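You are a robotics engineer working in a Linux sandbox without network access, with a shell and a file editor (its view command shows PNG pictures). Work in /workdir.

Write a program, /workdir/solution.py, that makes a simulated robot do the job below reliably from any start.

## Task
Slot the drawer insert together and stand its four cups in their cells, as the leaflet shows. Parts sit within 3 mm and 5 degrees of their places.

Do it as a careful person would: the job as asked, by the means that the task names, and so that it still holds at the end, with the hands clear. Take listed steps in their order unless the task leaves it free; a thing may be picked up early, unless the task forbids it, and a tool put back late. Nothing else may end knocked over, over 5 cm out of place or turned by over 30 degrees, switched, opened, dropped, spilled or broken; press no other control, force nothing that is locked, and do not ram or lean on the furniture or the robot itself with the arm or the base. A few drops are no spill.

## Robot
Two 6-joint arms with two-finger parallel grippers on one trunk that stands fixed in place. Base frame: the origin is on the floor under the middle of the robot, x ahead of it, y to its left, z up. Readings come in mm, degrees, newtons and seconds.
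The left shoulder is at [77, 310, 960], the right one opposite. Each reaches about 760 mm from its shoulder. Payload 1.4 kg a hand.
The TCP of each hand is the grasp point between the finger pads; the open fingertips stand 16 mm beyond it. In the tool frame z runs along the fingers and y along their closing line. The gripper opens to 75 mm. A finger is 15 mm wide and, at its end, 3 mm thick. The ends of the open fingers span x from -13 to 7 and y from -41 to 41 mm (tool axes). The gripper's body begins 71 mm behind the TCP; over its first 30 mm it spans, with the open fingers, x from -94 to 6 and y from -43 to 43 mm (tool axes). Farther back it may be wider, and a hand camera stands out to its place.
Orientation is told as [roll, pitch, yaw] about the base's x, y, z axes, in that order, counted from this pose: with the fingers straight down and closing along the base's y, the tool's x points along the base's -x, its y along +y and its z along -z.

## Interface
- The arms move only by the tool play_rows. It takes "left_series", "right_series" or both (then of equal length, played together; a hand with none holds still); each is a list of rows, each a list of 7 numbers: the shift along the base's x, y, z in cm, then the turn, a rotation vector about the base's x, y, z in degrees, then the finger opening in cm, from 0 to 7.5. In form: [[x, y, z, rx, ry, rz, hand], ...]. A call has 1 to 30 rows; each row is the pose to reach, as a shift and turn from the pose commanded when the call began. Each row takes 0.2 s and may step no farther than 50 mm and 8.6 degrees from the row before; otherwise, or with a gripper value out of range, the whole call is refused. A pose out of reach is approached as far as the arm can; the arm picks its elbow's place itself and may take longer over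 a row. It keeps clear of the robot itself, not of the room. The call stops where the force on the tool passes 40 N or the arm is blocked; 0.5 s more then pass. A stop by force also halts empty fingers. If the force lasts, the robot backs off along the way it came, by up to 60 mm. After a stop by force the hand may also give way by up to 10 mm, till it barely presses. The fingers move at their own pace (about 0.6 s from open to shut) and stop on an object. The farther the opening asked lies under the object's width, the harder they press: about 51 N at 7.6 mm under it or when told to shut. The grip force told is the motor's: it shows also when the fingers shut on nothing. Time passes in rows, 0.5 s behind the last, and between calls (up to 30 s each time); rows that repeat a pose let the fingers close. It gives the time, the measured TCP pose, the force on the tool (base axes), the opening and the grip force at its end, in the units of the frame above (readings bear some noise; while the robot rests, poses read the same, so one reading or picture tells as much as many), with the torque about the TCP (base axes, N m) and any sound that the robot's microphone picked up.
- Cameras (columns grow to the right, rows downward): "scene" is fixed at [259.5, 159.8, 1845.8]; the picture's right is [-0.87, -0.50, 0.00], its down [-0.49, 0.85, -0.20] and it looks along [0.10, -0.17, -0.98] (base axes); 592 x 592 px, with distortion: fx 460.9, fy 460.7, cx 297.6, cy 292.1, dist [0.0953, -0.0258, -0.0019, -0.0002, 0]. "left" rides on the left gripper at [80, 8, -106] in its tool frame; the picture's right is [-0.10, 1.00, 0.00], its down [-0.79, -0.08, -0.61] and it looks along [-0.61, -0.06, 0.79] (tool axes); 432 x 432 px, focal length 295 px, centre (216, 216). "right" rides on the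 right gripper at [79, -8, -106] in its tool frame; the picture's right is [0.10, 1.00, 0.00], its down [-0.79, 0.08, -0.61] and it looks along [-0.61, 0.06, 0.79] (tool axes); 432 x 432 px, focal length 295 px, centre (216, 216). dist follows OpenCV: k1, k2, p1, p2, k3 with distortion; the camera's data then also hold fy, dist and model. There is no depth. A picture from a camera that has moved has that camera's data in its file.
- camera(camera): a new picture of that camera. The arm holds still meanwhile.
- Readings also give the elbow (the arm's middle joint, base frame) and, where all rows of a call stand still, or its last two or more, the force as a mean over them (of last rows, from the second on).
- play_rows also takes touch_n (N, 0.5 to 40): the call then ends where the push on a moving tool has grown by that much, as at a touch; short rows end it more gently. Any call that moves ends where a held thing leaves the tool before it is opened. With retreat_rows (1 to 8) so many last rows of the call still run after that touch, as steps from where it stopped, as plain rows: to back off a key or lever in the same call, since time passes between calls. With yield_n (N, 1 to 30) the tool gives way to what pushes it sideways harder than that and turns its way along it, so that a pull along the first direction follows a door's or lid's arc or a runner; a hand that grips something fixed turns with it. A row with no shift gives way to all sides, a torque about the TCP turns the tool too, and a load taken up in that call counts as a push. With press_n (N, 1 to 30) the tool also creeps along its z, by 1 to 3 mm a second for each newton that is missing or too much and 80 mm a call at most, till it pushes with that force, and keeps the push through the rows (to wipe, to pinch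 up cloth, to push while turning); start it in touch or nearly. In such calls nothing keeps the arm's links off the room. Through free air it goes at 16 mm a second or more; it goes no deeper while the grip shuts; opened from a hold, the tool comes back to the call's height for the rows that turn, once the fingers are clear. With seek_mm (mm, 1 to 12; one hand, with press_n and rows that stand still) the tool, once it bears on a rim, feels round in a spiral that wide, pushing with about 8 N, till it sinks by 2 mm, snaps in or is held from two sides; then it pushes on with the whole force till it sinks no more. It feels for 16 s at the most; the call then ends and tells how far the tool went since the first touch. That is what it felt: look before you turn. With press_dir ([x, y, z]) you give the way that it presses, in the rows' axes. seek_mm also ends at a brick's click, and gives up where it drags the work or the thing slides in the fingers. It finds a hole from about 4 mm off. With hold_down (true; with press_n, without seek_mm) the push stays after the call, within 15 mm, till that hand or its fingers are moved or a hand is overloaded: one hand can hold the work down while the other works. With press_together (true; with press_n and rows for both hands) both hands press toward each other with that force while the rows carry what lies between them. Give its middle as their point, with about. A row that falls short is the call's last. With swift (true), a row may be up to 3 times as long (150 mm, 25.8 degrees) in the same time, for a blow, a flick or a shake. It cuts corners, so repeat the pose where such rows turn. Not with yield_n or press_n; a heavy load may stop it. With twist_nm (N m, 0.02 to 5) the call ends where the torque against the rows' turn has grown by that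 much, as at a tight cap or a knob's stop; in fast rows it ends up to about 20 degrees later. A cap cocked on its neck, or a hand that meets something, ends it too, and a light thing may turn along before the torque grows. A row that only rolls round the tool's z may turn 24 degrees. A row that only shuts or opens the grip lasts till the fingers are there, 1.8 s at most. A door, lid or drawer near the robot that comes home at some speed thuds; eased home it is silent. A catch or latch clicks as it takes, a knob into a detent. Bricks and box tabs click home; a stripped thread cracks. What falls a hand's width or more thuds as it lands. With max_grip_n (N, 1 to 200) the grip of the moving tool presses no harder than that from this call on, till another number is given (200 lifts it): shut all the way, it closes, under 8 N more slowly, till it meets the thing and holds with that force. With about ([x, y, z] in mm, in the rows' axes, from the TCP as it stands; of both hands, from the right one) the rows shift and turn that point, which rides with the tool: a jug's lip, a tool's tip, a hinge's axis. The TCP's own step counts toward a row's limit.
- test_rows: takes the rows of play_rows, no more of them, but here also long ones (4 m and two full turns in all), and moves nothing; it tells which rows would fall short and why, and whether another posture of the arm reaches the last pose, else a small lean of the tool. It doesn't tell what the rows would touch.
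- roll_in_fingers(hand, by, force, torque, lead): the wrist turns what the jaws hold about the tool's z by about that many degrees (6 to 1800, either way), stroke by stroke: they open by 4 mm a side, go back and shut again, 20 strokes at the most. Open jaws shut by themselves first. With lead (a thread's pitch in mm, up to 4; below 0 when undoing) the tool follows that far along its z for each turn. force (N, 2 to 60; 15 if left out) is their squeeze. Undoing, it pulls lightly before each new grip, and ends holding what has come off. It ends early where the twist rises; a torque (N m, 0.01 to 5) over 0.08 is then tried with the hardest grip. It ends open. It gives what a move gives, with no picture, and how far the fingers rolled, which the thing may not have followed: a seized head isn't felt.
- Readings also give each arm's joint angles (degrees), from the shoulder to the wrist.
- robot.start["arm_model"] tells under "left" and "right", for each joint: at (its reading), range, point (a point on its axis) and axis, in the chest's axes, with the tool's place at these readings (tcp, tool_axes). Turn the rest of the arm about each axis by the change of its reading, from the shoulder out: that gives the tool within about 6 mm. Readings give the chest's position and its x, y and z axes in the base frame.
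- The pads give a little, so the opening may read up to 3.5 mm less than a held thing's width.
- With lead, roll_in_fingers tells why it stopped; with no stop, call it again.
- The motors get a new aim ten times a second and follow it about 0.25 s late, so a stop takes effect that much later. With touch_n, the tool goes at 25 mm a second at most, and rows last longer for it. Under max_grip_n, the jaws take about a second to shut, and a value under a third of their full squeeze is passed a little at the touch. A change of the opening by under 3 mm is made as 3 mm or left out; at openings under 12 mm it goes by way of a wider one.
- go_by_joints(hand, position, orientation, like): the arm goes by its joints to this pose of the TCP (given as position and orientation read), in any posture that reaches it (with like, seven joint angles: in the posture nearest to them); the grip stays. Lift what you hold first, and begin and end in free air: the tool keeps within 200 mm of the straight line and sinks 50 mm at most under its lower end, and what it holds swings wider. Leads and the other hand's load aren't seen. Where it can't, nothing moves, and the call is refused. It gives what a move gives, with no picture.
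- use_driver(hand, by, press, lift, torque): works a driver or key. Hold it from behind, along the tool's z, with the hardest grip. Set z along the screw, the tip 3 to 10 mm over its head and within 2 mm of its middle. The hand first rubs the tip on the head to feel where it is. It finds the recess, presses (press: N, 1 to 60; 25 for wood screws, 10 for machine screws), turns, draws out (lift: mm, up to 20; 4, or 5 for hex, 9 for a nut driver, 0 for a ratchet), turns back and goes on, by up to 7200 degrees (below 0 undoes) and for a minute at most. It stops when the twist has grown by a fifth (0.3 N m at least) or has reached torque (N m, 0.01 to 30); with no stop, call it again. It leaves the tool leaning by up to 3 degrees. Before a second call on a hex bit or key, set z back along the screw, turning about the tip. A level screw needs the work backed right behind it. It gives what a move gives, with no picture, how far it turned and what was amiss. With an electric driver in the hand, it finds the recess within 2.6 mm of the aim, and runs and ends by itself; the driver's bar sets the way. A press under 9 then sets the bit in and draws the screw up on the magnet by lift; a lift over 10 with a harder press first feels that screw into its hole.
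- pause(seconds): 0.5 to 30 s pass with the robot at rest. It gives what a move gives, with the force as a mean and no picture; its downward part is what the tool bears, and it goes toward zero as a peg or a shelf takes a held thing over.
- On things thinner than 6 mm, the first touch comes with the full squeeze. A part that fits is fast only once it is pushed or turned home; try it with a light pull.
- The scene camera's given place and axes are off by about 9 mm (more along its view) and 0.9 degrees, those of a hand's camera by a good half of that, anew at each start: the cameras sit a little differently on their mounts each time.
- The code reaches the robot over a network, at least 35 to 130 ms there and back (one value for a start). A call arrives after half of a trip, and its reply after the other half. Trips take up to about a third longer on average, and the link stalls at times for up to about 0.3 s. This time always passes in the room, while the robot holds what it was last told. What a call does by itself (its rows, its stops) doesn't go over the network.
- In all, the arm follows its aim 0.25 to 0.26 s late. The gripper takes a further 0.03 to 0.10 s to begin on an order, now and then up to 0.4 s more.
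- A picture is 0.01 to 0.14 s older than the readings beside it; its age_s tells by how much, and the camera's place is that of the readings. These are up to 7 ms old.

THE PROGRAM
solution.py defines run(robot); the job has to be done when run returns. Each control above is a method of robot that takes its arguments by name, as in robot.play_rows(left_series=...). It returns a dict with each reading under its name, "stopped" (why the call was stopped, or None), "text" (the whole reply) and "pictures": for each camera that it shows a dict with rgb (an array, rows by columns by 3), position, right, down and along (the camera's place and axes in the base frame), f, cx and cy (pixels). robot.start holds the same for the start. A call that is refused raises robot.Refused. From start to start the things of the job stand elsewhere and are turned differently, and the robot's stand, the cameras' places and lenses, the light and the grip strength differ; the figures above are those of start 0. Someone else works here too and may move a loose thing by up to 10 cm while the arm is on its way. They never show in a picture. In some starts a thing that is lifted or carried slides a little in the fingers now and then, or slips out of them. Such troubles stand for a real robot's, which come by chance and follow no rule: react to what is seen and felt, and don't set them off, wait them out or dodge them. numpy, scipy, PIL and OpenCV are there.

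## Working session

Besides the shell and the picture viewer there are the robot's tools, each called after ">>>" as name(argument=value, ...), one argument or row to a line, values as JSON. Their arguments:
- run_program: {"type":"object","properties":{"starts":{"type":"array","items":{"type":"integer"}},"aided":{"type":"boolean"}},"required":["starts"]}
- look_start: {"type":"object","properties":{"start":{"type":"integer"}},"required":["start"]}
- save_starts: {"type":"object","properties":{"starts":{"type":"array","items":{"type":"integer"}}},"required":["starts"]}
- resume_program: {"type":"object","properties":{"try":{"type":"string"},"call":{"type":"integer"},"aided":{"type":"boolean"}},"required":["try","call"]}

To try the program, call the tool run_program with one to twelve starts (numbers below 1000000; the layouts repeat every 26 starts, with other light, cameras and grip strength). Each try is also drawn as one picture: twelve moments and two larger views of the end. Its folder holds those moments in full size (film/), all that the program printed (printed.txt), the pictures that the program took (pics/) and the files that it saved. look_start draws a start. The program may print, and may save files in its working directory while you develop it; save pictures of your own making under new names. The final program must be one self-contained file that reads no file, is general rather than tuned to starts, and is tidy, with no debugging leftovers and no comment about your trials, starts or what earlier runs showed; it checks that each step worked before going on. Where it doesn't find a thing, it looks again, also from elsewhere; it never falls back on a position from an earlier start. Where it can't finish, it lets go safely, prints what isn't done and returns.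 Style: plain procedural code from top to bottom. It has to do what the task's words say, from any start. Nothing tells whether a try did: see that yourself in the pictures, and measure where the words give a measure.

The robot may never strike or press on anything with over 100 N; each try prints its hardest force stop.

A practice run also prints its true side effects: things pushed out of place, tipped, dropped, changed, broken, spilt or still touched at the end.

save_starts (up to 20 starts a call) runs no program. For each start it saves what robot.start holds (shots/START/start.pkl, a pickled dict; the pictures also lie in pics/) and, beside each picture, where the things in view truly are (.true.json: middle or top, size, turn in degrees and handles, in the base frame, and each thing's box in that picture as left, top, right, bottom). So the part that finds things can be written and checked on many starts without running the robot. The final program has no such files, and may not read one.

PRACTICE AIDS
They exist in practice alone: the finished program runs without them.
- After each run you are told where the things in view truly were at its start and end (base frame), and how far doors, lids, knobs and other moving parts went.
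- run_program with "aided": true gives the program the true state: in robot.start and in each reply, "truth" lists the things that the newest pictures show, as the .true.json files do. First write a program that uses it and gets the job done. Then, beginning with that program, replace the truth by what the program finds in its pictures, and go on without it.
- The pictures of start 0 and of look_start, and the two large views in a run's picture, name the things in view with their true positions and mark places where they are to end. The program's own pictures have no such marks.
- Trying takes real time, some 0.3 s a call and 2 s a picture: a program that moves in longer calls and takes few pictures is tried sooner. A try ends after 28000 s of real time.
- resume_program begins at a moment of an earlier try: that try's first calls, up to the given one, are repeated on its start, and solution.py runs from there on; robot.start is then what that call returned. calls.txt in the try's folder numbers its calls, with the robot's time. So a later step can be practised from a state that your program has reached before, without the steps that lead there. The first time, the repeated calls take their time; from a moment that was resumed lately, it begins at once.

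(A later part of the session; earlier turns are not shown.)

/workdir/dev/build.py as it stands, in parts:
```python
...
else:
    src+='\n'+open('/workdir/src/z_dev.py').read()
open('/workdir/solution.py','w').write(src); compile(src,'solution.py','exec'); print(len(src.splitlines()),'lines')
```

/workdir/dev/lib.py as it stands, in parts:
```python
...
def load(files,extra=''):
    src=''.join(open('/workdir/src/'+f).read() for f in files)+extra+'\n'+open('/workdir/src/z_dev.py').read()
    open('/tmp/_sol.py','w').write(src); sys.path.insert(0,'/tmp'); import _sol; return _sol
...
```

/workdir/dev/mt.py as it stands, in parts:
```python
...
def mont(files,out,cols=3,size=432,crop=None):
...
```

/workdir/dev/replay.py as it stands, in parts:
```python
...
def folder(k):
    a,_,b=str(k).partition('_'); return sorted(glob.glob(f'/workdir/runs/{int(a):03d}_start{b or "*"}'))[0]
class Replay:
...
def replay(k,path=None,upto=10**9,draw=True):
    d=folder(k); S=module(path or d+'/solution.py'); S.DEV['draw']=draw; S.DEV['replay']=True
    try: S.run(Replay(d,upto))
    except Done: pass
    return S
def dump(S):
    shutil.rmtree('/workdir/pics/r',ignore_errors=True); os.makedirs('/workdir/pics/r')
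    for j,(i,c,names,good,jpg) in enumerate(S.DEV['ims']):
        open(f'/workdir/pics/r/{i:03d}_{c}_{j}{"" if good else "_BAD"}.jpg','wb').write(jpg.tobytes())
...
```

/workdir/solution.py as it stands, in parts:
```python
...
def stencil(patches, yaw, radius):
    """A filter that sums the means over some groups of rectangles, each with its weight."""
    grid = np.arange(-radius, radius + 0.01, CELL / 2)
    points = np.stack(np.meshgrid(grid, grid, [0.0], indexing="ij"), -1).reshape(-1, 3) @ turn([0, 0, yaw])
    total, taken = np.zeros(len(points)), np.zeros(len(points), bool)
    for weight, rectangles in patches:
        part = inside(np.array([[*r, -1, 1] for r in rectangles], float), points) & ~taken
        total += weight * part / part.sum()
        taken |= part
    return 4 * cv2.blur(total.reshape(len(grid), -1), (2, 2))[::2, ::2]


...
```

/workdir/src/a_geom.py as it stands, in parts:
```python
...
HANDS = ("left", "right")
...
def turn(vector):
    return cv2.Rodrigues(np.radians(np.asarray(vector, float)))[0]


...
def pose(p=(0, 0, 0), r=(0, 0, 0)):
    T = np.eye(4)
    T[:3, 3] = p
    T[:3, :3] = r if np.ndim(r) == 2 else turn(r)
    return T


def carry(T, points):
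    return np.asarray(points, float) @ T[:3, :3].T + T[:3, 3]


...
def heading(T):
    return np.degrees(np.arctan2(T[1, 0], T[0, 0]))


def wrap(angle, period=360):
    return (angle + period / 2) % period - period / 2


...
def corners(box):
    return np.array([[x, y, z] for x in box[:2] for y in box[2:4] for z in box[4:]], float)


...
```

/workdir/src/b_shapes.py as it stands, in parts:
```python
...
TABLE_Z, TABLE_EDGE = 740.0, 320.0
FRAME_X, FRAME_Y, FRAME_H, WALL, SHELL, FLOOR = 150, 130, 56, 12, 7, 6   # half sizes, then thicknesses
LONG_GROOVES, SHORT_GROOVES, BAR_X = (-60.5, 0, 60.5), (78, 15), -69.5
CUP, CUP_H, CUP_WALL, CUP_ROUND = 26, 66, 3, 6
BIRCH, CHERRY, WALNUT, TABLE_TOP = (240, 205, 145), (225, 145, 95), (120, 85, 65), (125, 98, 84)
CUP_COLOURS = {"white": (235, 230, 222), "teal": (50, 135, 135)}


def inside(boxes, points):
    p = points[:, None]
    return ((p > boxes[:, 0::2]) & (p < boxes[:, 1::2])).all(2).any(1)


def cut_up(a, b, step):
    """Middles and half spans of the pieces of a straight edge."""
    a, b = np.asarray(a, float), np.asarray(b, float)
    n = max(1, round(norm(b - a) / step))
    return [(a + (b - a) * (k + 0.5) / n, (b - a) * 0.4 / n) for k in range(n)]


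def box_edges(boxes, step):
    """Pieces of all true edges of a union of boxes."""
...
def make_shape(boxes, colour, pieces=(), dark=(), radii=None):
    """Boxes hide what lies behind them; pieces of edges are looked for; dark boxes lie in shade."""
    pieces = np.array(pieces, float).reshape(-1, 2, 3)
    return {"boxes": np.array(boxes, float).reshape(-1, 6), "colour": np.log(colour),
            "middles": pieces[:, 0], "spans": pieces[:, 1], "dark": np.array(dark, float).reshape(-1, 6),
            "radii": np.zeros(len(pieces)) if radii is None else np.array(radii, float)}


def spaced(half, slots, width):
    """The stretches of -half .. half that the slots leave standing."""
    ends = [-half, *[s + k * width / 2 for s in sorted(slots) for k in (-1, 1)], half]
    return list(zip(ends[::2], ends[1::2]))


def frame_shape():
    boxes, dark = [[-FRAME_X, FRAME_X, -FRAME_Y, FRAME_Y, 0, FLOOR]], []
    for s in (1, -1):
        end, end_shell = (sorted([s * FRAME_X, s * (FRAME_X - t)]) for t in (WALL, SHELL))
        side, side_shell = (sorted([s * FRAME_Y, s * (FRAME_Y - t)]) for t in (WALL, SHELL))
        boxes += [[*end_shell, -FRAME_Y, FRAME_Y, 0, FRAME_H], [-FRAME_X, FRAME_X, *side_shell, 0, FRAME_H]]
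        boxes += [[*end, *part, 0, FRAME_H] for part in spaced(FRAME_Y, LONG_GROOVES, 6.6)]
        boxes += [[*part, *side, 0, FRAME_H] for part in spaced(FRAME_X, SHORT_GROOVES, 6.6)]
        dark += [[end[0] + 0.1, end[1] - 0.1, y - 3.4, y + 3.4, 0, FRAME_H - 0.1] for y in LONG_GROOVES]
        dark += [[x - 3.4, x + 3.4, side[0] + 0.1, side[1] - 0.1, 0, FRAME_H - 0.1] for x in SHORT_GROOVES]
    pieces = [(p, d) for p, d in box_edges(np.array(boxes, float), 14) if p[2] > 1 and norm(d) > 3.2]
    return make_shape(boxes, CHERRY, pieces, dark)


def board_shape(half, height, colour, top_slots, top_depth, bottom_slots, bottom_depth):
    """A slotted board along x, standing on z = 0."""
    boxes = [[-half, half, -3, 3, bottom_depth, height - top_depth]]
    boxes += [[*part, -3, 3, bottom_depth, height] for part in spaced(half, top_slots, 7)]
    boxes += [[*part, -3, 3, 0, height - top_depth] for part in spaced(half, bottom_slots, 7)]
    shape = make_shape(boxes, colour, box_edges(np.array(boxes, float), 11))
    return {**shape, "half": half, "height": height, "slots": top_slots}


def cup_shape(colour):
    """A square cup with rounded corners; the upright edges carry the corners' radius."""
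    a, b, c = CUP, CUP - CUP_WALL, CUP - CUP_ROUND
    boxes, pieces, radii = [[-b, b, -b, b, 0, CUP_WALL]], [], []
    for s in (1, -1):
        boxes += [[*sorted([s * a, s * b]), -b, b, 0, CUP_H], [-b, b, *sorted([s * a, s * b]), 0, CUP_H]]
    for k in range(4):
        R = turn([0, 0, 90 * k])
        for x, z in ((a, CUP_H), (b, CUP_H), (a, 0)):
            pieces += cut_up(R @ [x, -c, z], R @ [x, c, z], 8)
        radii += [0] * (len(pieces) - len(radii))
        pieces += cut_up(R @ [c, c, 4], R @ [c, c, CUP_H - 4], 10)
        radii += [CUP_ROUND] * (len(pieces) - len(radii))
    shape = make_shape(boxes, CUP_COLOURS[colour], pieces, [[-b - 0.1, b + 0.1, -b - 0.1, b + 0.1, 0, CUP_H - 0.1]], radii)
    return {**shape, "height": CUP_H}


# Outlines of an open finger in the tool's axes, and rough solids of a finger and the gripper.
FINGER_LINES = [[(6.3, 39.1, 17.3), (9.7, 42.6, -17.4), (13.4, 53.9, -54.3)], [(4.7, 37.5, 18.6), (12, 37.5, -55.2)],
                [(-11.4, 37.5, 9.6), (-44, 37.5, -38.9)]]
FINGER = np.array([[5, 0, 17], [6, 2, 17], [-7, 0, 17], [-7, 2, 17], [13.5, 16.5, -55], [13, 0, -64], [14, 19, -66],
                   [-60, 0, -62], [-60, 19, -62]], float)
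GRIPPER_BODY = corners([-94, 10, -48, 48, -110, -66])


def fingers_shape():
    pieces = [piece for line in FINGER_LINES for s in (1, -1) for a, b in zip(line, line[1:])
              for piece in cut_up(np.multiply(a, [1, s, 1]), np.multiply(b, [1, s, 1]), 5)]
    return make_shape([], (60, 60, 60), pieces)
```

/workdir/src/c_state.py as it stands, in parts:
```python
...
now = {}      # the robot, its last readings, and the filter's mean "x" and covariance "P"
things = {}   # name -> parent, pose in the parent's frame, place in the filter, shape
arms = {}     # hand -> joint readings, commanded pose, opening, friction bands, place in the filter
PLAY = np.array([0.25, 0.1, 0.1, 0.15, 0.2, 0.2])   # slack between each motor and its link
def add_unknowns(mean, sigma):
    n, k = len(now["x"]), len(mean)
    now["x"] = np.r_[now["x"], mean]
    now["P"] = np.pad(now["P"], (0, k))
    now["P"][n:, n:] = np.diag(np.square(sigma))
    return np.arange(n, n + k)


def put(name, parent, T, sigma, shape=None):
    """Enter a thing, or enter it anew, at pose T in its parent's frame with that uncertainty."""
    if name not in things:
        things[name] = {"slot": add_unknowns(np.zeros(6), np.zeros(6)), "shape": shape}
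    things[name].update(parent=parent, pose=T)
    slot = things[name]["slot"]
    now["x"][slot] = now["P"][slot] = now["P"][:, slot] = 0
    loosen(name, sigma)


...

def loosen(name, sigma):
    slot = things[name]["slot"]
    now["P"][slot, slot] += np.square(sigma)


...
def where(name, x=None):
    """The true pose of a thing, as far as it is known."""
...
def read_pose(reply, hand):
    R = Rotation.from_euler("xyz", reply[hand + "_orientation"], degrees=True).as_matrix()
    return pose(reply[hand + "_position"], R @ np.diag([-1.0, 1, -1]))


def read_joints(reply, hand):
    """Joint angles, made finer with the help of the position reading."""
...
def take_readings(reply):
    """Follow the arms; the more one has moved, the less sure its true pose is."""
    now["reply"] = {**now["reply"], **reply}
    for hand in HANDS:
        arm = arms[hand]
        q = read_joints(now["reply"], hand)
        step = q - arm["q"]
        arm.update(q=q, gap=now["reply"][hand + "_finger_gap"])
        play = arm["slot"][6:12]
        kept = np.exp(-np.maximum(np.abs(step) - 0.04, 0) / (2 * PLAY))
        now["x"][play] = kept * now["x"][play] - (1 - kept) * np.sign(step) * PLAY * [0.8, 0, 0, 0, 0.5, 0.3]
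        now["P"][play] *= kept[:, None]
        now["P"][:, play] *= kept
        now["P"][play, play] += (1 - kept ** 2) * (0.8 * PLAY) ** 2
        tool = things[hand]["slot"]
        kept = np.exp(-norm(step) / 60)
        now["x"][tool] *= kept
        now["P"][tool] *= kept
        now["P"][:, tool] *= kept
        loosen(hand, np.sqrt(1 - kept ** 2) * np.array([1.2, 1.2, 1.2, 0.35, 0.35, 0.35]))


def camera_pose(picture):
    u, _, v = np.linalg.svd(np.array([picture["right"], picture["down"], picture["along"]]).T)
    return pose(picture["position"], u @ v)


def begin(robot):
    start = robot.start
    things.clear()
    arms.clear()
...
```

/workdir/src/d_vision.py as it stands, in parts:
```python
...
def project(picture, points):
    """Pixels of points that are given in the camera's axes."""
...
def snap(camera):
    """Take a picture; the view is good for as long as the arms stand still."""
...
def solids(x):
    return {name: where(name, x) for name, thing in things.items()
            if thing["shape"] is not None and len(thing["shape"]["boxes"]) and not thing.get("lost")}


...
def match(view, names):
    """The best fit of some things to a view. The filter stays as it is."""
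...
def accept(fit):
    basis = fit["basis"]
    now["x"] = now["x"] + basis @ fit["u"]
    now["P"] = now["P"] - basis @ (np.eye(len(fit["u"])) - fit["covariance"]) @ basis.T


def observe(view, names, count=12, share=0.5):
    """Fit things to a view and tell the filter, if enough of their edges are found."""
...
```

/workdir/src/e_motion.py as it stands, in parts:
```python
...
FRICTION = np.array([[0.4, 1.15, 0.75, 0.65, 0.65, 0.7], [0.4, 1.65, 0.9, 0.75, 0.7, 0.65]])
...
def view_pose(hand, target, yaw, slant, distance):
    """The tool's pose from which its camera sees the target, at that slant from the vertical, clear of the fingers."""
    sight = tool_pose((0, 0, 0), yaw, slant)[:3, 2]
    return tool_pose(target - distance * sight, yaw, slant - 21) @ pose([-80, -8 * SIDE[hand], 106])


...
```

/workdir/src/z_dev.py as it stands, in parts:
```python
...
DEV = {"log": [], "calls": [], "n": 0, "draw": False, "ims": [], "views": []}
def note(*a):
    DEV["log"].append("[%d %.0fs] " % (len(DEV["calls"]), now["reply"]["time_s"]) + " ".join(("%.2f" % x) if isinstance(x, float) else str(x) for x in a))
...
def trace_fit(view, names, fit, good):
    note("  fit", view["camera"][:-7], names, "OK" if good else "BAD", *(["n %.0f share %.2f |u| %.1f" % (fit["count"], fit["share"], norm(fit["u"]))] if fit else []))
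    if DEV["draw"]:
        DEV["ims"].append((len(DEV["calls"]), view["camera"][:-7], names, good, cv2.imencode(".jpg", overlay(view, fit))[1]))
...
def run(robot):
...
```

```bash
cd /workdir && python3 - <<'E'
import re
p='src/b_shapes.py'; s=open(p).read()
s=s.replace("CUP, CUP_H, CUP_WALL, CUP_ROUND = 26, 66, 3, 6\n","CUP_RIM, CUP_MOUTH, CUP_FOOT, CUP_ROUND, CUP_H = 25.9, 23.3, 24, 4.8, 66   # half widths, corner radius, height\n")
a=s.index("def frame_shape"); b=s.index("def board_shape")
s=s[:a]+'''def frame_shape(facing):
    """The frame with its FRONT towards the robot (facing 1) or away from it (-1)."""
    boxes, dark = [[-FRAME_X, FRAME_X, -FRAME_Y, FRAME_Y, 0, FLOOR]], []
    short_grooves = [facing * x for x in SHORT_GROOVES]
    for s in (1, -1):
        end, end_shell = (sorted([s * FRAME_X, s * (FRAME_X - t)]) for t in (WALL, SHELL))
        side, side_shell = (sorted([s * FRAME_Y, s * (FRAME_Y - t)]) for t in (WALL, SHELL))
        boxes += [[*end_shell, -FRAME_Y, FRAME_Y, 0, FRAME_H], [-FRAME_X, FRAME_X, *side_shell, 0, FRAME_H]]
        boxes += [[*end, *part, 0, FRAME_H] for part in spaced(FRAME_Y, LONG_GROOVES, 6.6)]
        boxes += [[*part, *side, 0, FRAME_H] for part in spaced(FRAME_X, short_grooves, 6.6)]
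        dark += [[end[0] + 0.1, end[1] - 0.1, y - 3.4, y + 3.4, 0, FRAME_H - 0.1] for y in LONG_GROOVES]
        dark += [[x - 3.4, x + 3.4, side[0] + 0.1, side[1] - 0.1, 0, FRAME_H - 0.1] for x in short_grooves]
    pieces = [(p, d) for p, d in box_edges(np.array(boxes, float), 14) if p[2] > 1 and norm(d) > 3.2]
    return make_shape(boxes, CHERRY, pieces, dark)


'''+s[b:]
a=s.index("def board_shape"); b=s.index("# Outlines of an open finger")
s=s[:a]+'''def board_shape(half, height, colour, top_slots, top_depth, bottom_slots, bottom_depth):
    """A slotted board along x, standing on z = 0."""
    boxes = [[-half, half, -3, 3, bottom_depth, height - top_depth]]
    boxes += [[*part, -3, 3, bottom_depth, height] for part in spaced(half, top_slots, 7)]
    boxes += [[*part, -3, 3, 0, height - top_depth] for part in spaced(half, bottom_slots, 7)]
    return make_shape(boxes, colour, box_edges(np.array(boxes, float), 11))


def holder_shape():
    boxes = [[x - 12, x + 12, *y, 0, 12] for x in (-90, 90) for y in spaced(14, [0], 7)]
    return make_shape(boxes, BIRCH, box_edges(np.array(boxes, float), 11))


def rack_shape():
    return make_shape([[x - 12, x + 12, *y, 0, 12] for x in (-90, 90) for y in spaced(82, RACK.values(), 7)], BIRCH)


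def cup_shape(colour):
    """A square, slightly tapered cup; the upright edges carry the radius of its corners."""
    flat, wall = CUP_RIM - CUP_ROUND, CUP_FOOT - 0.3
    span = CUP_FOOT - 0.7 * CUP_ROUND
    boxes, pieces, radii = [[-span, span, -span, span, 0, 2]], [], []
    for s in (1, -1):
        body, rim = sorted([s * wall, s * (wall - 2)]), sorted([s * CUP_RIM, s * CUP_MOUTH])
        boxes += [[*body, -span, span, 0, CUP_H - 6], [-span, span, *body, 0, CUP_H - 6],
                  [*rim, -flat, flat, CUP_H - 6, CUP_H], [-flat, flat, *rim, CUP_H - 6, CUP_H]]
    for k in range(4):
        R = turn([0, 0, 90 * k])
        for x, z in ((CUP_RIM, CUP_H), (CUP_MOUTH, CUP_H), (CUP_FOOT, 0)):
            pieces += cut_up(R @ [x, 2 - flat, z], R @ [x, flat - 2, z], 8)
        radii += [0] * (len(pieces) - len(radii))
        pieces += cut_up(R @ [CUP_FOOT - CUP_ROUND, CUP_FOOT - CUP_ROUND, 0], R @ [flat, flat, CUP_H], 9)[1:-1]
        radii += [CUP_ROUND] * (len(pieces) - len(radii))
    hollow = [-CUP_MOUTH - 0.1, CUP_MOUTH + 0.1] * 2 + [0, CUP_H - 0.1]
    return make_shape(boxes, CUP_COLOURS[colour], pieces, [hollow], radii)


def part_shape(name):
    kind = name.split()[0]
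    if kind == "short":
        return board_shape(122, 50, BIRCH, LONG_GROOVES, 25, [], 0)
    if kind == "long":
        return board_shape(142, 50, BIRCH, [BAR_X], 11, SHORT_GROOVES, 25)
    if kind == "bar":
        return board_shape(117, 34, WALNUT, [], 0, LONG_GROOVES, 11)
    return cup_shape(kind)


'''+s[b:]
s=s.replace('''    return {"boxes": np.array(boxes, float).reshape(-1, 6), "colour": np.log(colour),
''','''    boxes = np.array(boxes, float).reshape(-1, 6)
    return {"boxes": boxes, "size": boxes[:, 1::2].max(0, initial=0), "colour": np.log(colour),
''')
s=s.replace('''CUP_COLOURS = {"white": (235, 230, 222), "teal": (50, 135, 135)}
''','''CUP_COLOURS = {"white": (235, 230, 222), "teal": (50, 135, 135)}
RACK = {"long 1": -68, "short 1": -34, "long 2": 0, "short 2": 34, "long 3": 68}   # places across the rack
CUPS = ("teal cup 1", "teal cup 2", "white cup 1", "white cup 2")
''')
s=s.replace("(120, 85, 65), (125, 98, 84)","(130, 95, 80), (125, 98, 84)")
open(p,'w').write(s)
E
cat > src/f_find.py <<'E'
# ---------------------------------------------------------------- spotting things in a picture

CELL = 2.0   # mm to a pixel of a plan view


def plan_view(view, z, region):
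    """The picture laid onto the level plane z, as logarithms over its usual tone; rows run along x."""
    x, y = np.meshgrid(np.arange(region[0], region[1], CELL), np.arange(region[2], region[3], CELL), indexing="ij")
    points = carry(inv(where(view["camera"])), np.stack([x, y, np.full_like(x, z)], -1))
    pixels = project(view["picture"], points).astype(np.float32)
    hidden = cv2.remap(view["mask"].astype(np.uint8), pixels, None, cv2.INTER_NEAREST, borderValue=1) > 0
    tones = np.log(cv2.remap(view["rgb"], pixels, None, cv2.INTER_LINEAR) + 15)
    hidden |= points[..., 2] < 20
    if not hidden.all():
        tones -= np.median(tones[~hidden], 0)
    tones[hidden] = 0
    return tones


def likeness(tones, material):
    red, green, blue = np.moveaxis(tones, -1, 0)
    cool = (green + blue) / 2 - red
    if material == "teal":
        return np.clip(cool / 0.6 - 0.5, 0, 1)
    if material == "white":
        return np.clip((blue - red) / 0.15, 0, 1) * np.clip(red / 0.4 + 0.4, 0, 1) * np.clip(3 - cool / 0.25, 0, 1)
    return red - 0.6 * green - 0.2 * blue if material == "cherry" else 0.3 * red + 0.7 * green


def stencil(patches, yaw, radius):
    """A filter that sums the means over some groups of rectangles, each with its weight."""
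    grid = np.arange(-radius, radius + 0.01, CELL / 2)
    points = np.stack(np.meshgrid(grid, grid, [0.0], indexing="ij"), -1).reshape(-1, 3) @ turn([0, 0, yaw])
    total, taken = np.zeros(len(points)), np.zeros(len(points), bool)
    for weight, rectangles in patches:
        part = inside(np.array([[*r, -1, 1] for r in rectangles], float), points) & ~taken
        total += weight * part / part.sum()
        taken |= part
    return 4 * cv2.blur(total.reshape(len(grid), -1), (2, 2))[::2, ::2].astype(np.float32)


def scan(view, height, region, material, patches, yaws, number=1, apart=40):
    """The best places for a pattern at that height over the table, each as score, x, y and yaw."""
    reach = max(np.hypot(max(map(abs, r[:2])), max(map(abs, r[2:]))) for _, group in patches for r in group)
    radius = int(reach / CELL + 1) * CELL
    tones = plan_view(view, TABLE_Z + height, np.add(region, [-radius, radius, -radius, radius]))
    plan = likeness(tones, material).astype(np.float32)
    scores = np.array([cv2.matchTemplate(plan, stencil(patches, yaw, radius), cv2.TM_CCORR) for yaw in yaws])
    best, found = scores.max(0), []
    for _ in range(number):
        i, j = np.unravel_index(best.argmax(), best.shape)
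        found.append((best[i, j], region[0] + CELL * i, region[2] + CELL * j, yaws[scores[:, i, j].argmax()]))
        cv2.circle(best, (int(j), int(i)), int(apart / CELL), -9, -1)
    return found


def square(x, y):
    return [(-x, x, -y, y)]


def set_on_table(name, x, y, yaw, spread, turn_spread):
    put(name, None, pose([x, y, TABLE_Z], [0, 0, yaw]), [spread, spread, 0.1, 0.03, 0.03, turn_spread])


def try_places(view, names, places, spread, turn_spread, count, share):
    """Fit a thing and what it carries at each of some places. Keep the best fit, or else count it as lost."""
    best = None
    for place in places:
        set_on_table(names[0], *place, spread, turn_spread)
        fit = match(view, names)
        trace_fit(view, names, fit, None)  #DEV
        if fit and fit["count"] >= count and fit["share"] >= share and (best is None or fit["score"] > best[1]["score"]):
            best = place, fit
    if best:
        set_on_table(names[0], *best[0], spread, turn_spread)
        accept(best[1])
    things[names[0]]["known"] = best is not None
    return best is not None


def spot_frame(view):
    patches = [(1, square(FRAME_X, FRAME_Y)), (-1, square(FRAME_X + 16, FRAME_Y + 16))]
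    places = [scan(view, height, (340, 680, -280, 280), "cherry", patches, np.arange(-30, 31, 3))[0][1:] for height in (FRAME_H, 28)]
    return try_places(view, with_load("frame"), places, 15, 3.5, 50, 0.55)


def spot_rack(view):
    y = where("frame")[1, 3]
    tops = [(-size_of(name)[0], size_of(name)[0], v - 3, v + 3) for name, v in RACK.items() if things[name]["parent"] == "rack"]
    found = scan(view, 50, (400, 660, y + 140, y + 400), "birch", [(1, tops), (-1, square(150, 85))], np.arange(-10, 11, 2), 3, 22)
    return try_places(view, with_load("rack"), [place[1:] for place in found], 9, 3, 35, 0.55)


def spot_bar(view):
    y = where("frame")[1, 3]
    blocks = [(x - 12, x + 12, -14, 14) for x in (-90, 90)]
    around = [(x - 22, x + 22, -20, 20) for x in (-90, 90)]
    found = scan(view, 12, (400, 660, y - 300, y - 100), "birch", [(1, blocks), (-1, around)], np.arange(-12, 13, 3), 3, 15)
    return try_places(view, with_load("holder"), [place[1:] for place in found], 8, 3, 25, 0.5)


def spot_cups(view):
    """Look for the cups whose places are not known. True when none is missing."""
    y = where("frame")[1, 3]
    patches = [(1, square(24, 24)), (-0.8, square(48, 48))]
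    for colour in CUP_COLOURS:
        for score, u, v, _ in scan(view, CUP_H / 2, (330, 860, y - 560, y - 140), colour, patches, [0], 5, 55):
            missing = [name for name in CUPS if name.startswith(colour) and not known(name)]
            taken = [name for name in CUPS if known(name) and norm(where(name)[:2, 3] - [u, v]) < 45]
            note("   blob", colour, "%.2f %.0f %.0f" % (score, u, v), missing[:1], taken)  #DEV
            if score > 0.15 and missing and not taken:
                try_places(view, missing[:1], [(u, v, yaw) for yaw in (0, 30, 60)], 8, 12, 16, 0.55)
    return all(known(name) for name in CUPS)


E
python3 - <<'E'
p='/workdir/src/c_state.py'; s=open(p).read()
a=s.index("def put("); b=s.index("def loosen")
s=s[:a]+'''def declare(name, shape=None):
    things[name] = {"slot": add_unknowns(np.zeros(6), np.zeros(6)), "shape": shape, "parent": None,
                    "pose": np.eye(4), "known": False}


def put(name, parent, T, sigma):
    """Place a thing anew, at pose T in its parent's frame and with that uncertainty."""
    things[name].update(parent=parent, pose=T, known=True)
    slot = things[name]["slot"]
    now["x"][slot] = now["P"][slot] = now["P"][:, slot] = 0
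    loosen(name, sigma)


def known(name):
    return name is None or things[name]["known"] and known(things[name]["parent"])


def with_load(name):
    """A thing, and the parts that stand in it."""
    return [name] + [part for part, thing in things.items() if thing["parent"] == name and thing["known"]]


def size_of(name):
    """Half length, half width and height."""
    return things[name]["shape"]["size"]


'''+s[b:]
a=s.index("    for hand in HANDS:\n        slot = add_unknowns")
s=s[:a]+'''    for hand in HANDS:
        slot = add_unknowns([0] * 12 + [0, 0, 0, 1, 1, 1], [1.2, 1.2, 1.5, 2.2, 1.8, 2.2, *PLAY, 0, 0, 0, 0.8, 1, 1.5])
        arms[hand] = {"slot": slot, "q": read_joints(start, hand), "command": read_pose(start, hand),
                      "gap": start[hand + "_finger_gap"], "opening": 75.0, "band": FRICTION.copy(), "holds": None}
        for name in (hand + " mount", hand, hand + " camera"):
            declare(name)
        declare(hand + " fingers", fingers_shape())
        put(hand + " mount", None, np.eye(4), [4, 4, 4, 0.5, 0.5, 0.5])
        put(hand, None, np.eye(4), [1.2, 1.2, 1.2, 0.35, 0.35, 0.35])
        put(hand + " camera", hand, inv(read_pose(start, hand)) @ camera_pose(start["pictures"][hand]),
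            [3.5, 3.5, 7, 0.45, 0.5, 0.45])
        put(hand + " fingers", hand, np.eye(4), np.zeros(6))
    declare("scene camera")
    put("scene camera", None, camera_pose(start["pictures"]["scene"]), [6, 6, 13, 0.7, 0.7, 0.7])
    declare("table", make_shape([TABLE_EDGE, 1100, -1500, 700, -30, 0], TABLE_TOP))
    put("table", None, pose([0, 0, TABLE_Z]), np.zeros(6))
    declare("frame", frame_shape(1))
    declare("rack", rack_shape())
    declare("holder", holder_shape())
    for name in (*RACK, "bar", *CUPS):
        declare(name, part_shape(name))
    for name, y in RACK.items():
        put(name, "rack", pose([0, y, 0]), [2, 0.5, 0.1, 1, 0.05, 0.2])
    put("bar", "holder", np.eye(4), [2, 0.5, 0.1, 1, 0.05, 0.2])


'''
open(p,'w').write(s)
p='/workdir/src/d_vision.py'; s=open(p).read()
s=s.replace('''len(thing["shape"]["boxes"]) and not thing.get("lost")}''','''len(thing["shape"]["boxes"]) and known(name)}''')
open(p,'w').write(s)
p='/workdir/src/e_motion.py'; s=open(p).read()
s=s.replace("slant - 21","slant - 24")
open(p,'w').write(s)
p='/workdir/src/z_dev.py'; s=open(p).read()
s=s.replace('''names, "OK" if good else "BAD", *(["n %.0f share %.2f |u| %.1f" % (fit["count"], fit["share"], norm(fit["u"]))] if fit else []))''','''{None: "try", True: "OK", False: "BAD"}[good], *(["n %.0f share %.2f |u| %.1f" % (fit["count"], fit["share"], norm(fit["u"])), " ".join("%s:%.0f/%d" % (n.replace(" ", ""), fit["support"][fit["edges"]["owner"] == i].sum(), (fit["edges"]["owner"] == i).sum()) for i, n in enumerate(names))] if fit else [names]))''')
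open(p,'w').write(s)
E
cat > dev/t6.py <<'E'
"""offline finder test on the recorded overview runs"""
import sys,replay,numpy as np,lib,time
S=lib.load(['a_geom.py','b_shapes.py','c_state.py','d_vision.py','e_motion.py','f_find.py'],'def run(r): pass\n')
for k in sys.argv[1:]:
    R=replay.Replay(replay.folder(k)); T=R.start['T']; S.begin(R); S.DEV['log'].clear(); S.DEV['draw']=True; t=time.time()
    y0=[t for t in T if 'bar' in t['name']][0]['centre'][1]+160; F=[t for t in T if 'frame' in t['name']][0]
    def nxt():
        while R.calls[R.i][0]!='camera': S.take_readings(R.play_rows())
        return S.snap(R.calls[R.i][1]['camera'])
    def facing(v):
        sc=[]
        for f in(1,-1): S.things['frame']['shape']=S.frame_shape(f); m=S.match(v,['frame']); sc.append(m['score'] if m else 0)
        S.things['frame']['shape']=S.frame_shape(1 if sc[0]>sc[1] else -1); return round(sc[0]-sc[1],1)
    for h in S.HANDS: S.observe(nxt(),[h+' fingers'],30,.55)
    v=nxt(); out=[k,'yaw',F['yaw'],S.spot_frame(v),(S.where('frame')[:2,3]-F['centre'][:2]).round(),facing(v),'rack',S.spot_rack(v),(S.where('rack')[:2,3]-[525,y0+245]-(S.where('frame')[:2,3]-F['centre'][:2])).round()]
    v=nxt(); out+=[S.observe(v,['frame']),facing(v),'cups',S.spot_cups(v)]
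    v=nxt(); out+=['scene',S.observe(v,['frame'])]
    v=nxt(); out+=[S.observe(v,S.with_load('rack')+['frame']),facing(v)]
    v=nxt(); out+=[S.observe(v,['frame']),facing(v),'bar',S.spot_bar(v),(S.where('bar')[:2,3]-[525,y0-160]-(S.where('frame')[:2,3]-F['centre'][:2])).round(),S.spot_cups(v)]
    v=nxt(); out+=[S.observe(v,['frame','holder','bar']),facing(v)]
    v=nxt(); out+=[S.spot_cups(v)]
    print(*out,'%.0fs'%(time.time()-t))
    for n in S.CUPS:
        if S.known(n):
            W=S.where(n); c=min([t for t in T if n.split()[0] in t['name']],key=lambda t:np.linalg.norm(W[:2,3]-t['centre'][:2])); print('  ',n,(W[:2,3]-c['centre'][:2]).round(),round(S.wrap(S.heading(W)-c['yaw'],90)),end='')
    print(); open(f'/tmp/log_{k}.txt','w').write('\n'.join(S.DEV['log']))
replay.dump(S)
E
cd dev && python3 t6.py 9_37 9_46 9_54 9_60 9_77 9_90; cat /tmp/log_9_90.txt
```

```text
9_37 yaw 87.0 True [8. 9.] -12.7 rack True [-12.  -1.] True -15.7 cups False scene True True -0.7 True -4.9 bar True [ 4. -1.] False True -5.6 False 12s
   teal cup 1 [15.  8.] 1   white cup 1 [14. 18.] 16
9_46 yaw -86.0 True [ 2. -3.] 17.3 rack True [5. 0.] True 6.4 cups False scene True True 5.7 True 2.1 bar True [-3.  0.] False True 1.4 False 10s
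   teal cup 1 [-0. -1.] 2   white cup 1 [-3. -3.] -9   white cup 2 [ 1. -5.] -10
9_54 yaw -84.0 True [ 5. 11.] 15.0 rack True [-5.  0.] True 15.3 cups False scene True True 1.1 True 1.4 bar True [ 2. -0.] False True 2.1 False 10s
   teal cup 1 [15.  4.] 0   teal cup 2 [16.  7.] -1   white cup 1 [14.  7.] 4
9_60 yaw -89.0 True [ 6. 10.] 16.5 rack True [-7.  0.] True 15.4 cups False scene True True 1.7 True 3.2 bar True [1. 0.] False True 3.1 False 11s
   teal cup 1 [7. 9.] -2   teal cup 2 [ 9. 11.] 10   white cup 1 [ 8. 10.] 1
9_77 yaw 94.0 True [-2.  5.] -12.1 rack True [-3. -1.] True -14.1 cups False scene True True -3.1 True -4.7 bar True [ 2. -0.] False True -5.8 False 10s
   teal cup 1 [2. 5.] 1   teal cup 2 [4. 8.] 1   white cup 1 [1. 7.] 5
9_90 yaw -93.0 True [15. 18.] 15.2 rack True [-14.   0.] True 15.6 cups True scene True True 0.5 True 1.9 bar True [2. 0.] True True 0.7 True 7s
   teal cup 1 [9. 9.] 1   teal cup 2 [ 9. 14.] 4   white cup 1 [10. 13.] -1   white cup 2 [ 9. 11.] 2
[0 0s]   fit left OK n 70 share 0.84 |u| 2.3 leftfingers:70/83
[0 0s]   fit right OK n 62 share 0.74 |u| 2.2 rightfingers:62/84
[0 4s]   fit left try n 134 share 0.90 |u| 2.1 frame:134/149
[0 4s]   fit left try n 134 share 0.90 |u| 1.5 frame:134/149
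[0 4s]   fit left try n 374 share 0.87 |u| 1.4 rack:0/0 long1:90/101 short1:78/95 long2:81/94 short2:78/91 long3:47/51
[0 4s]   fit left try n 375 share 0.87 |u| 2.3 rack:0/0 long1:90/101 short1:78/95 long2:82/95 short2:78/90 long3:47/51
[0 4s]   fit left try n 375 share 0.87 |u| 2.8 rack:0/0 long1:90/101 short1:79/96 long2:81/94 short2:78/91 long3:47/51
[0 4s]   fit right OK n 167 share 0.90 |u| 2.2 frame:167/187
[0 4s]    blob white 0.70 722 -391 ['white cup 1'] []
[0 4s]   fit right try n 26 share 0.43 |u| 0.6 whitecup1:26/60
[0 4s]   fit right try n 46 share 0.77 |u| 2.1 whitecup1:46/60
[0 4s]   fit right try n 47 share 0.78 |u| 1.2 whitecup1:47/60
[0 4s]    blob white 0.51 832 -529 ['white cup 2'] []
[0 4s]   fit right try n 8 share 0.23 |u| 0.5 whitecup2:8/37
[0 4s]   fit right try n 8 share 0.21 |u| 0.6 whitecup2:8/36
[0 4s]   fit right try n 7 share 0.22 |u| 0.3 whitecup2:7/34
[0 4s]    blob white 0.34 532 -309 ['white cup 2'] []
[0 4s]   fit right try n 43 share 0.72 |u| 2.6 whitecup2:43/60
[0 4s]   fit right try n 43 share 0.72 |u| 1.0 whitecup2:43/60
[0 4s]   fit right try n 41 share 0.68 |u| 2.3 whitecup2:41/60
[0 4s]    blob white 0.32 788 -427 [] []
[0 4s]    blob white 0.29 586 -317 [] []
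[0 4s]    blob teal 0.75 456 -343 ['teal cup 1'] []
[0 4s]   fit right try n 39 share 0.87 |u| 2.4 tealcup1:39/45
[0 4s]   fit right try n 27 share 0.61 |u| 3.1 tealcup1:27/44
[0 4s]   fit right try n 37 share 0.84 |u| 3.3 tealcup1:37/44
[0 4s]    blob teal 0.41 688 -291 ['teal cup 2'] []
[0 4s]   fit right try n 14 share 0.47 |u| 1.8 tealcup2:14/29
[0 4s]   fit right try n 22 share 0.79 |u| 2.8 tealcup2:22/28
[0 4s]   fit right try n 23 share 0.77 |u| 2.8 tealcup2:23/30
[0 4s]    blob teal 0.07 732 -323 [] ['teal cup 2']
[0 4s]    blob teal 0.00 414 -309 [] ['teal cup 1']
[0 4s]    blob teal 0.00 448 -605 [] []
[0 4s]   fit scene OK n 141 share 0.90 |u| 2.5 frame:141/157
[0 7s]   fit left OK n 346 share 0.85 |u| 2.2 rack:0/0 long1:75/83 short1:68/81 long2:66/80 short2:40/45 long3:39/53 frame:58/64
[0 7s]   fit right OK n 74 share 0.93 |u| 0.4 frame:74/80
[0 7s]   fit right try n 78 share 0.73 |u| 0.4 holder:23/30 bar:55/77
[0 7s]   fit right try n 4 share 0.18 |u| 0.7 holder:1/2 bar:4/23
[0 7s]   fit right try n 7 share 0.25 |u| 0.2 holder:4/5 bar:3/25
[0 7s]    blob white 0.54 808 -553 [] []
[0 7s]    blob white 0.35 526 -315 [] ['white cup 2']
[0 7s]    blob white 0.30 558 -271 [] ['white cup 2']
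[0 7s]    blob white 0.29 580 -321 [] []
[0 7s]    blob white 0.21 732 -279 [] ['teal cup 2']
[0 7s]    blob teal 0.76 450 -351 [] ['teal cup 1']
[0 7s]    blob teal 0.44 690 -289 [] ['teal cup 2']
[0 7s]    blob teal 0.42 760 -289 [] []
[0 7s]    blob teal 0.03 724 -331 [] []
[0 7s]    blob teal 0.01 636 -287 [] []
[0 10s]   fit right OK n 148 share 0.85 |u| 1.6 frame:86/99 holder:13/19 bar:49/57
[0 13s]    blob white 0.72 816 -545 [] []
[0 13s]    blob white 0.70 712 -399 [] ['white cup 1']
[0 13s]    blob white 0.57 816 -641 [] []
[0 13s]    blob white 0.41 572 -289 [] ['white cup 2']
[0 13s]    blob white 0.40 712 -223 [] []
[0 13s]    blob teal 0.51 754 -279 [] []
[0 13s]    blob teal 0.49 690 -301 [] ['teal cup 2']
[0 13s]    blob teal 0.00 742 -543 [] []
[0 13s]    blob teal 0.00 744 -635 [] []
[0 13s]    blob teal 0.00 752 -399 [] ['white cup 1']
```

```bash
cd /workdir/dev && python3 - <<'E'
import replay,mt,glob,numpy as np
fs=[]
for k in('9_37','9_46','9_54','9_60','9_77'):
    R=replay.Replay(replay.folder(k)); print(k,[(t['name'][:5],t['centre'][:2]) for t in R.start['T'] if 'cup' in t['name']])
    fs+=[R.files[i] for i in sorted(R.files) if 'right' in R.files[i]][1:5:3]
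mt.mont(fs,'/workdir/pics/m.png',4,400)
E
for k in 37 46; do grep -A3 blob /tmp/log_9_$k.txt | awk 'NR<26' | cut -c1-90; echo; done
```

```text
9_37 [('teal ', [385.0, -343.0]), ('white', [362.0, -242.0]), ('white', [766.0, -288.0]), ('teal ', [582.0, -298.0])]
9_46 [('teal ', [508.0, -128.0]), ('white', [672.0, -233.0]), ('white', [764.0, -72.0]), ('teal ', [379.0, -264.0])]
9_54 [('teal ', [439.0, -406.0]), ('white', [571.0, -322.0]), ('white', [659.0, -335.0]), ('teal ', [672.0, -419.0])]
9_60 [('teal ', [782.0, -263.0]), ('white', [388.0, -226.0]), ('white', [614.0, -325.0]), ('teal ', [507.0, -224.0])]
9_77 [('teal ', [497.0, -250.0]), ('white', [396.0, -213.0]), ('white', [691.0, -205.0]), ('teal ', [649.0, -336.0])]
[0 4s]    blob white 0.61 830 -484 ['white cup 1'] []
[0 4s]   fit right try n 10 share 0.18 |u| 0.4 whitecup1:10/58
[0 4s]   fit right try n 11 share 0.19 |u| 0.8 whitecup1:11/60
[0 4s]   fit right try n 11 share 0.19 |u| 0.4 whitecup1:11/58
[0 4s]    blob white 0.33 784 -268 ['white cup 1'] []
[0 4s]   fit right try n 24 share 0.56 |u| 0.7 whitecup1:24/42
[0 4s]   fit right try n 19 share 0.45 |u| 0.8 whitecup1:19/43
[0 4s]   fit right try n 24 share 0.56 |u| 1.0 whitecup1:24/42
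[0 4s]    blob white 0.31 816 -548 ['white cup 2'] []
[0 4s]   fit right try n 4 share 0.13 |u| 0.4 whitecup2:4/30
[0 4s]   fit right try n 1 share 0.06 |u| 0.6 whitecup2:1/25
[0 4s]   fit right try n 2 share 0.12 |u| 0.7 whitecup2:2/20
[0 4s]    blob white 0.23 848 -186 ['white cup 2'] []
[0 4s]   fit right try n 9 share 0.26 |u| 0.9 whitecup2:9/35
[0 4s]   fit right try n 10 share 0.16 |u| 0.8 whitecup2:10/60
[0 4s]   fit right try n 8 share 0.14 |u| 0.4 whitecup2:8/60
[0 4s]    blob white 0.18 396 -234 ['white cup 2'] []
[0 4s]   fit right try n 15 share 0.81 |u| 2.6 whitecup2:15/18
[0 4s]   fit right try n 8 share 0.27 |u| 1.3 whitecup2:8/31
[0 4s]   fit right try n 10 share 0.51 |u| 3.3 whitecup2:10/19
[0 4s]    blob teal 0.78 628 -292 ['teal cup 1'] []
[0 4s]   fit right try n 43 share 0.77 |u| 3.5 tealcup1:43/56
[0 4s]   fit right try n 11 share 0.19 |u| 0.6 tealcup1:11/60
[0 4s]   fit right try n 13 share 0.21 |u| 1.4 tealcup1:13/59
[0 4s]    blob teal 0.41 574 -290 ['teal cup 2'] ['teal cup 1']

[0 4s]    blob white 0.78 662 -228 ['white cup 1'] []
[0 4s]   fit right try n 36 share 0.59 |u| 2.5 whitecup1:36/60
[0 4s]   fit right try n 28 share 0.47 |u| 1.5 whitecup1:28/60
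[0 4s]   fit right try n 37 share 0.62 |u| 1.5 whitecup1:37/60
[0 4s]    blob white 0.70 762 -70 ['white cup 2'] []
[0 4s]   fit right try n 25 share 0.42 |u| 0.7 whitecup2:25/60
[0 4s]   fit right try n 21 share 0.35 |u| 0.5 whitecup2:21/60
[0 4s]   fit right try n 32 share 0.53 |u| 0.6 whitecup2:32/60
[0 4s]    blob white 0.47 800 -454 ['white cup 2'] []
[0 4s]   fit right try n 10 share 0.18 |u| 0.8 whitecup2:10/56
[0 4s]   fit right try n 7 share 0.11 |u| 0.8 whitecup2:7/60
[0 4s]   fit right try n 10 share 0.19 |u| 1.4 whitecup2:10/53
[0 4s]    blob white 0.34 526 -170 ['white cup 2'] []
[0 4s]   fit right try n 7 share 0.11 |u| 0.4 whitecup2:7/60
[0 4s]   fit right try n 12 share 0.20 |u| 0.6 whitecup2:12/60
[0 4s]   fit right try n 8 share 0.13 |u| 1.1 whitecup2:8/60
[0 4s]    blob white 0.29 734 -252 ['white cup 2'] []
[0 4s]   fit right try n 7 share 0.16 |u| 0.9 whitecup2:7/46
[0 4s]   fit right try n 7 share 0.15 |u| 0.5 whitecup2:7/49
[0 4s]   fit right try n 9 share 0.18 |u| 1.1 whitecup2:9/49
[0 4s]    blob teal 0.71 534 -116 ['teal cup 1'] []
[0 4s]   fit right try n 21 share 0.34 |u| 1.6 tealcup1:21/60
[0 4s]   fit right try n 22 share 0.40 |u| 2.2 tealcup1:22/55
[0 4s]   fit right try n 17 share 0.28 |u| 1.5 tealcup1:17/60
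[0 4s]    blob teal 0.48 404 -258 ['teal cup 1'] []
```

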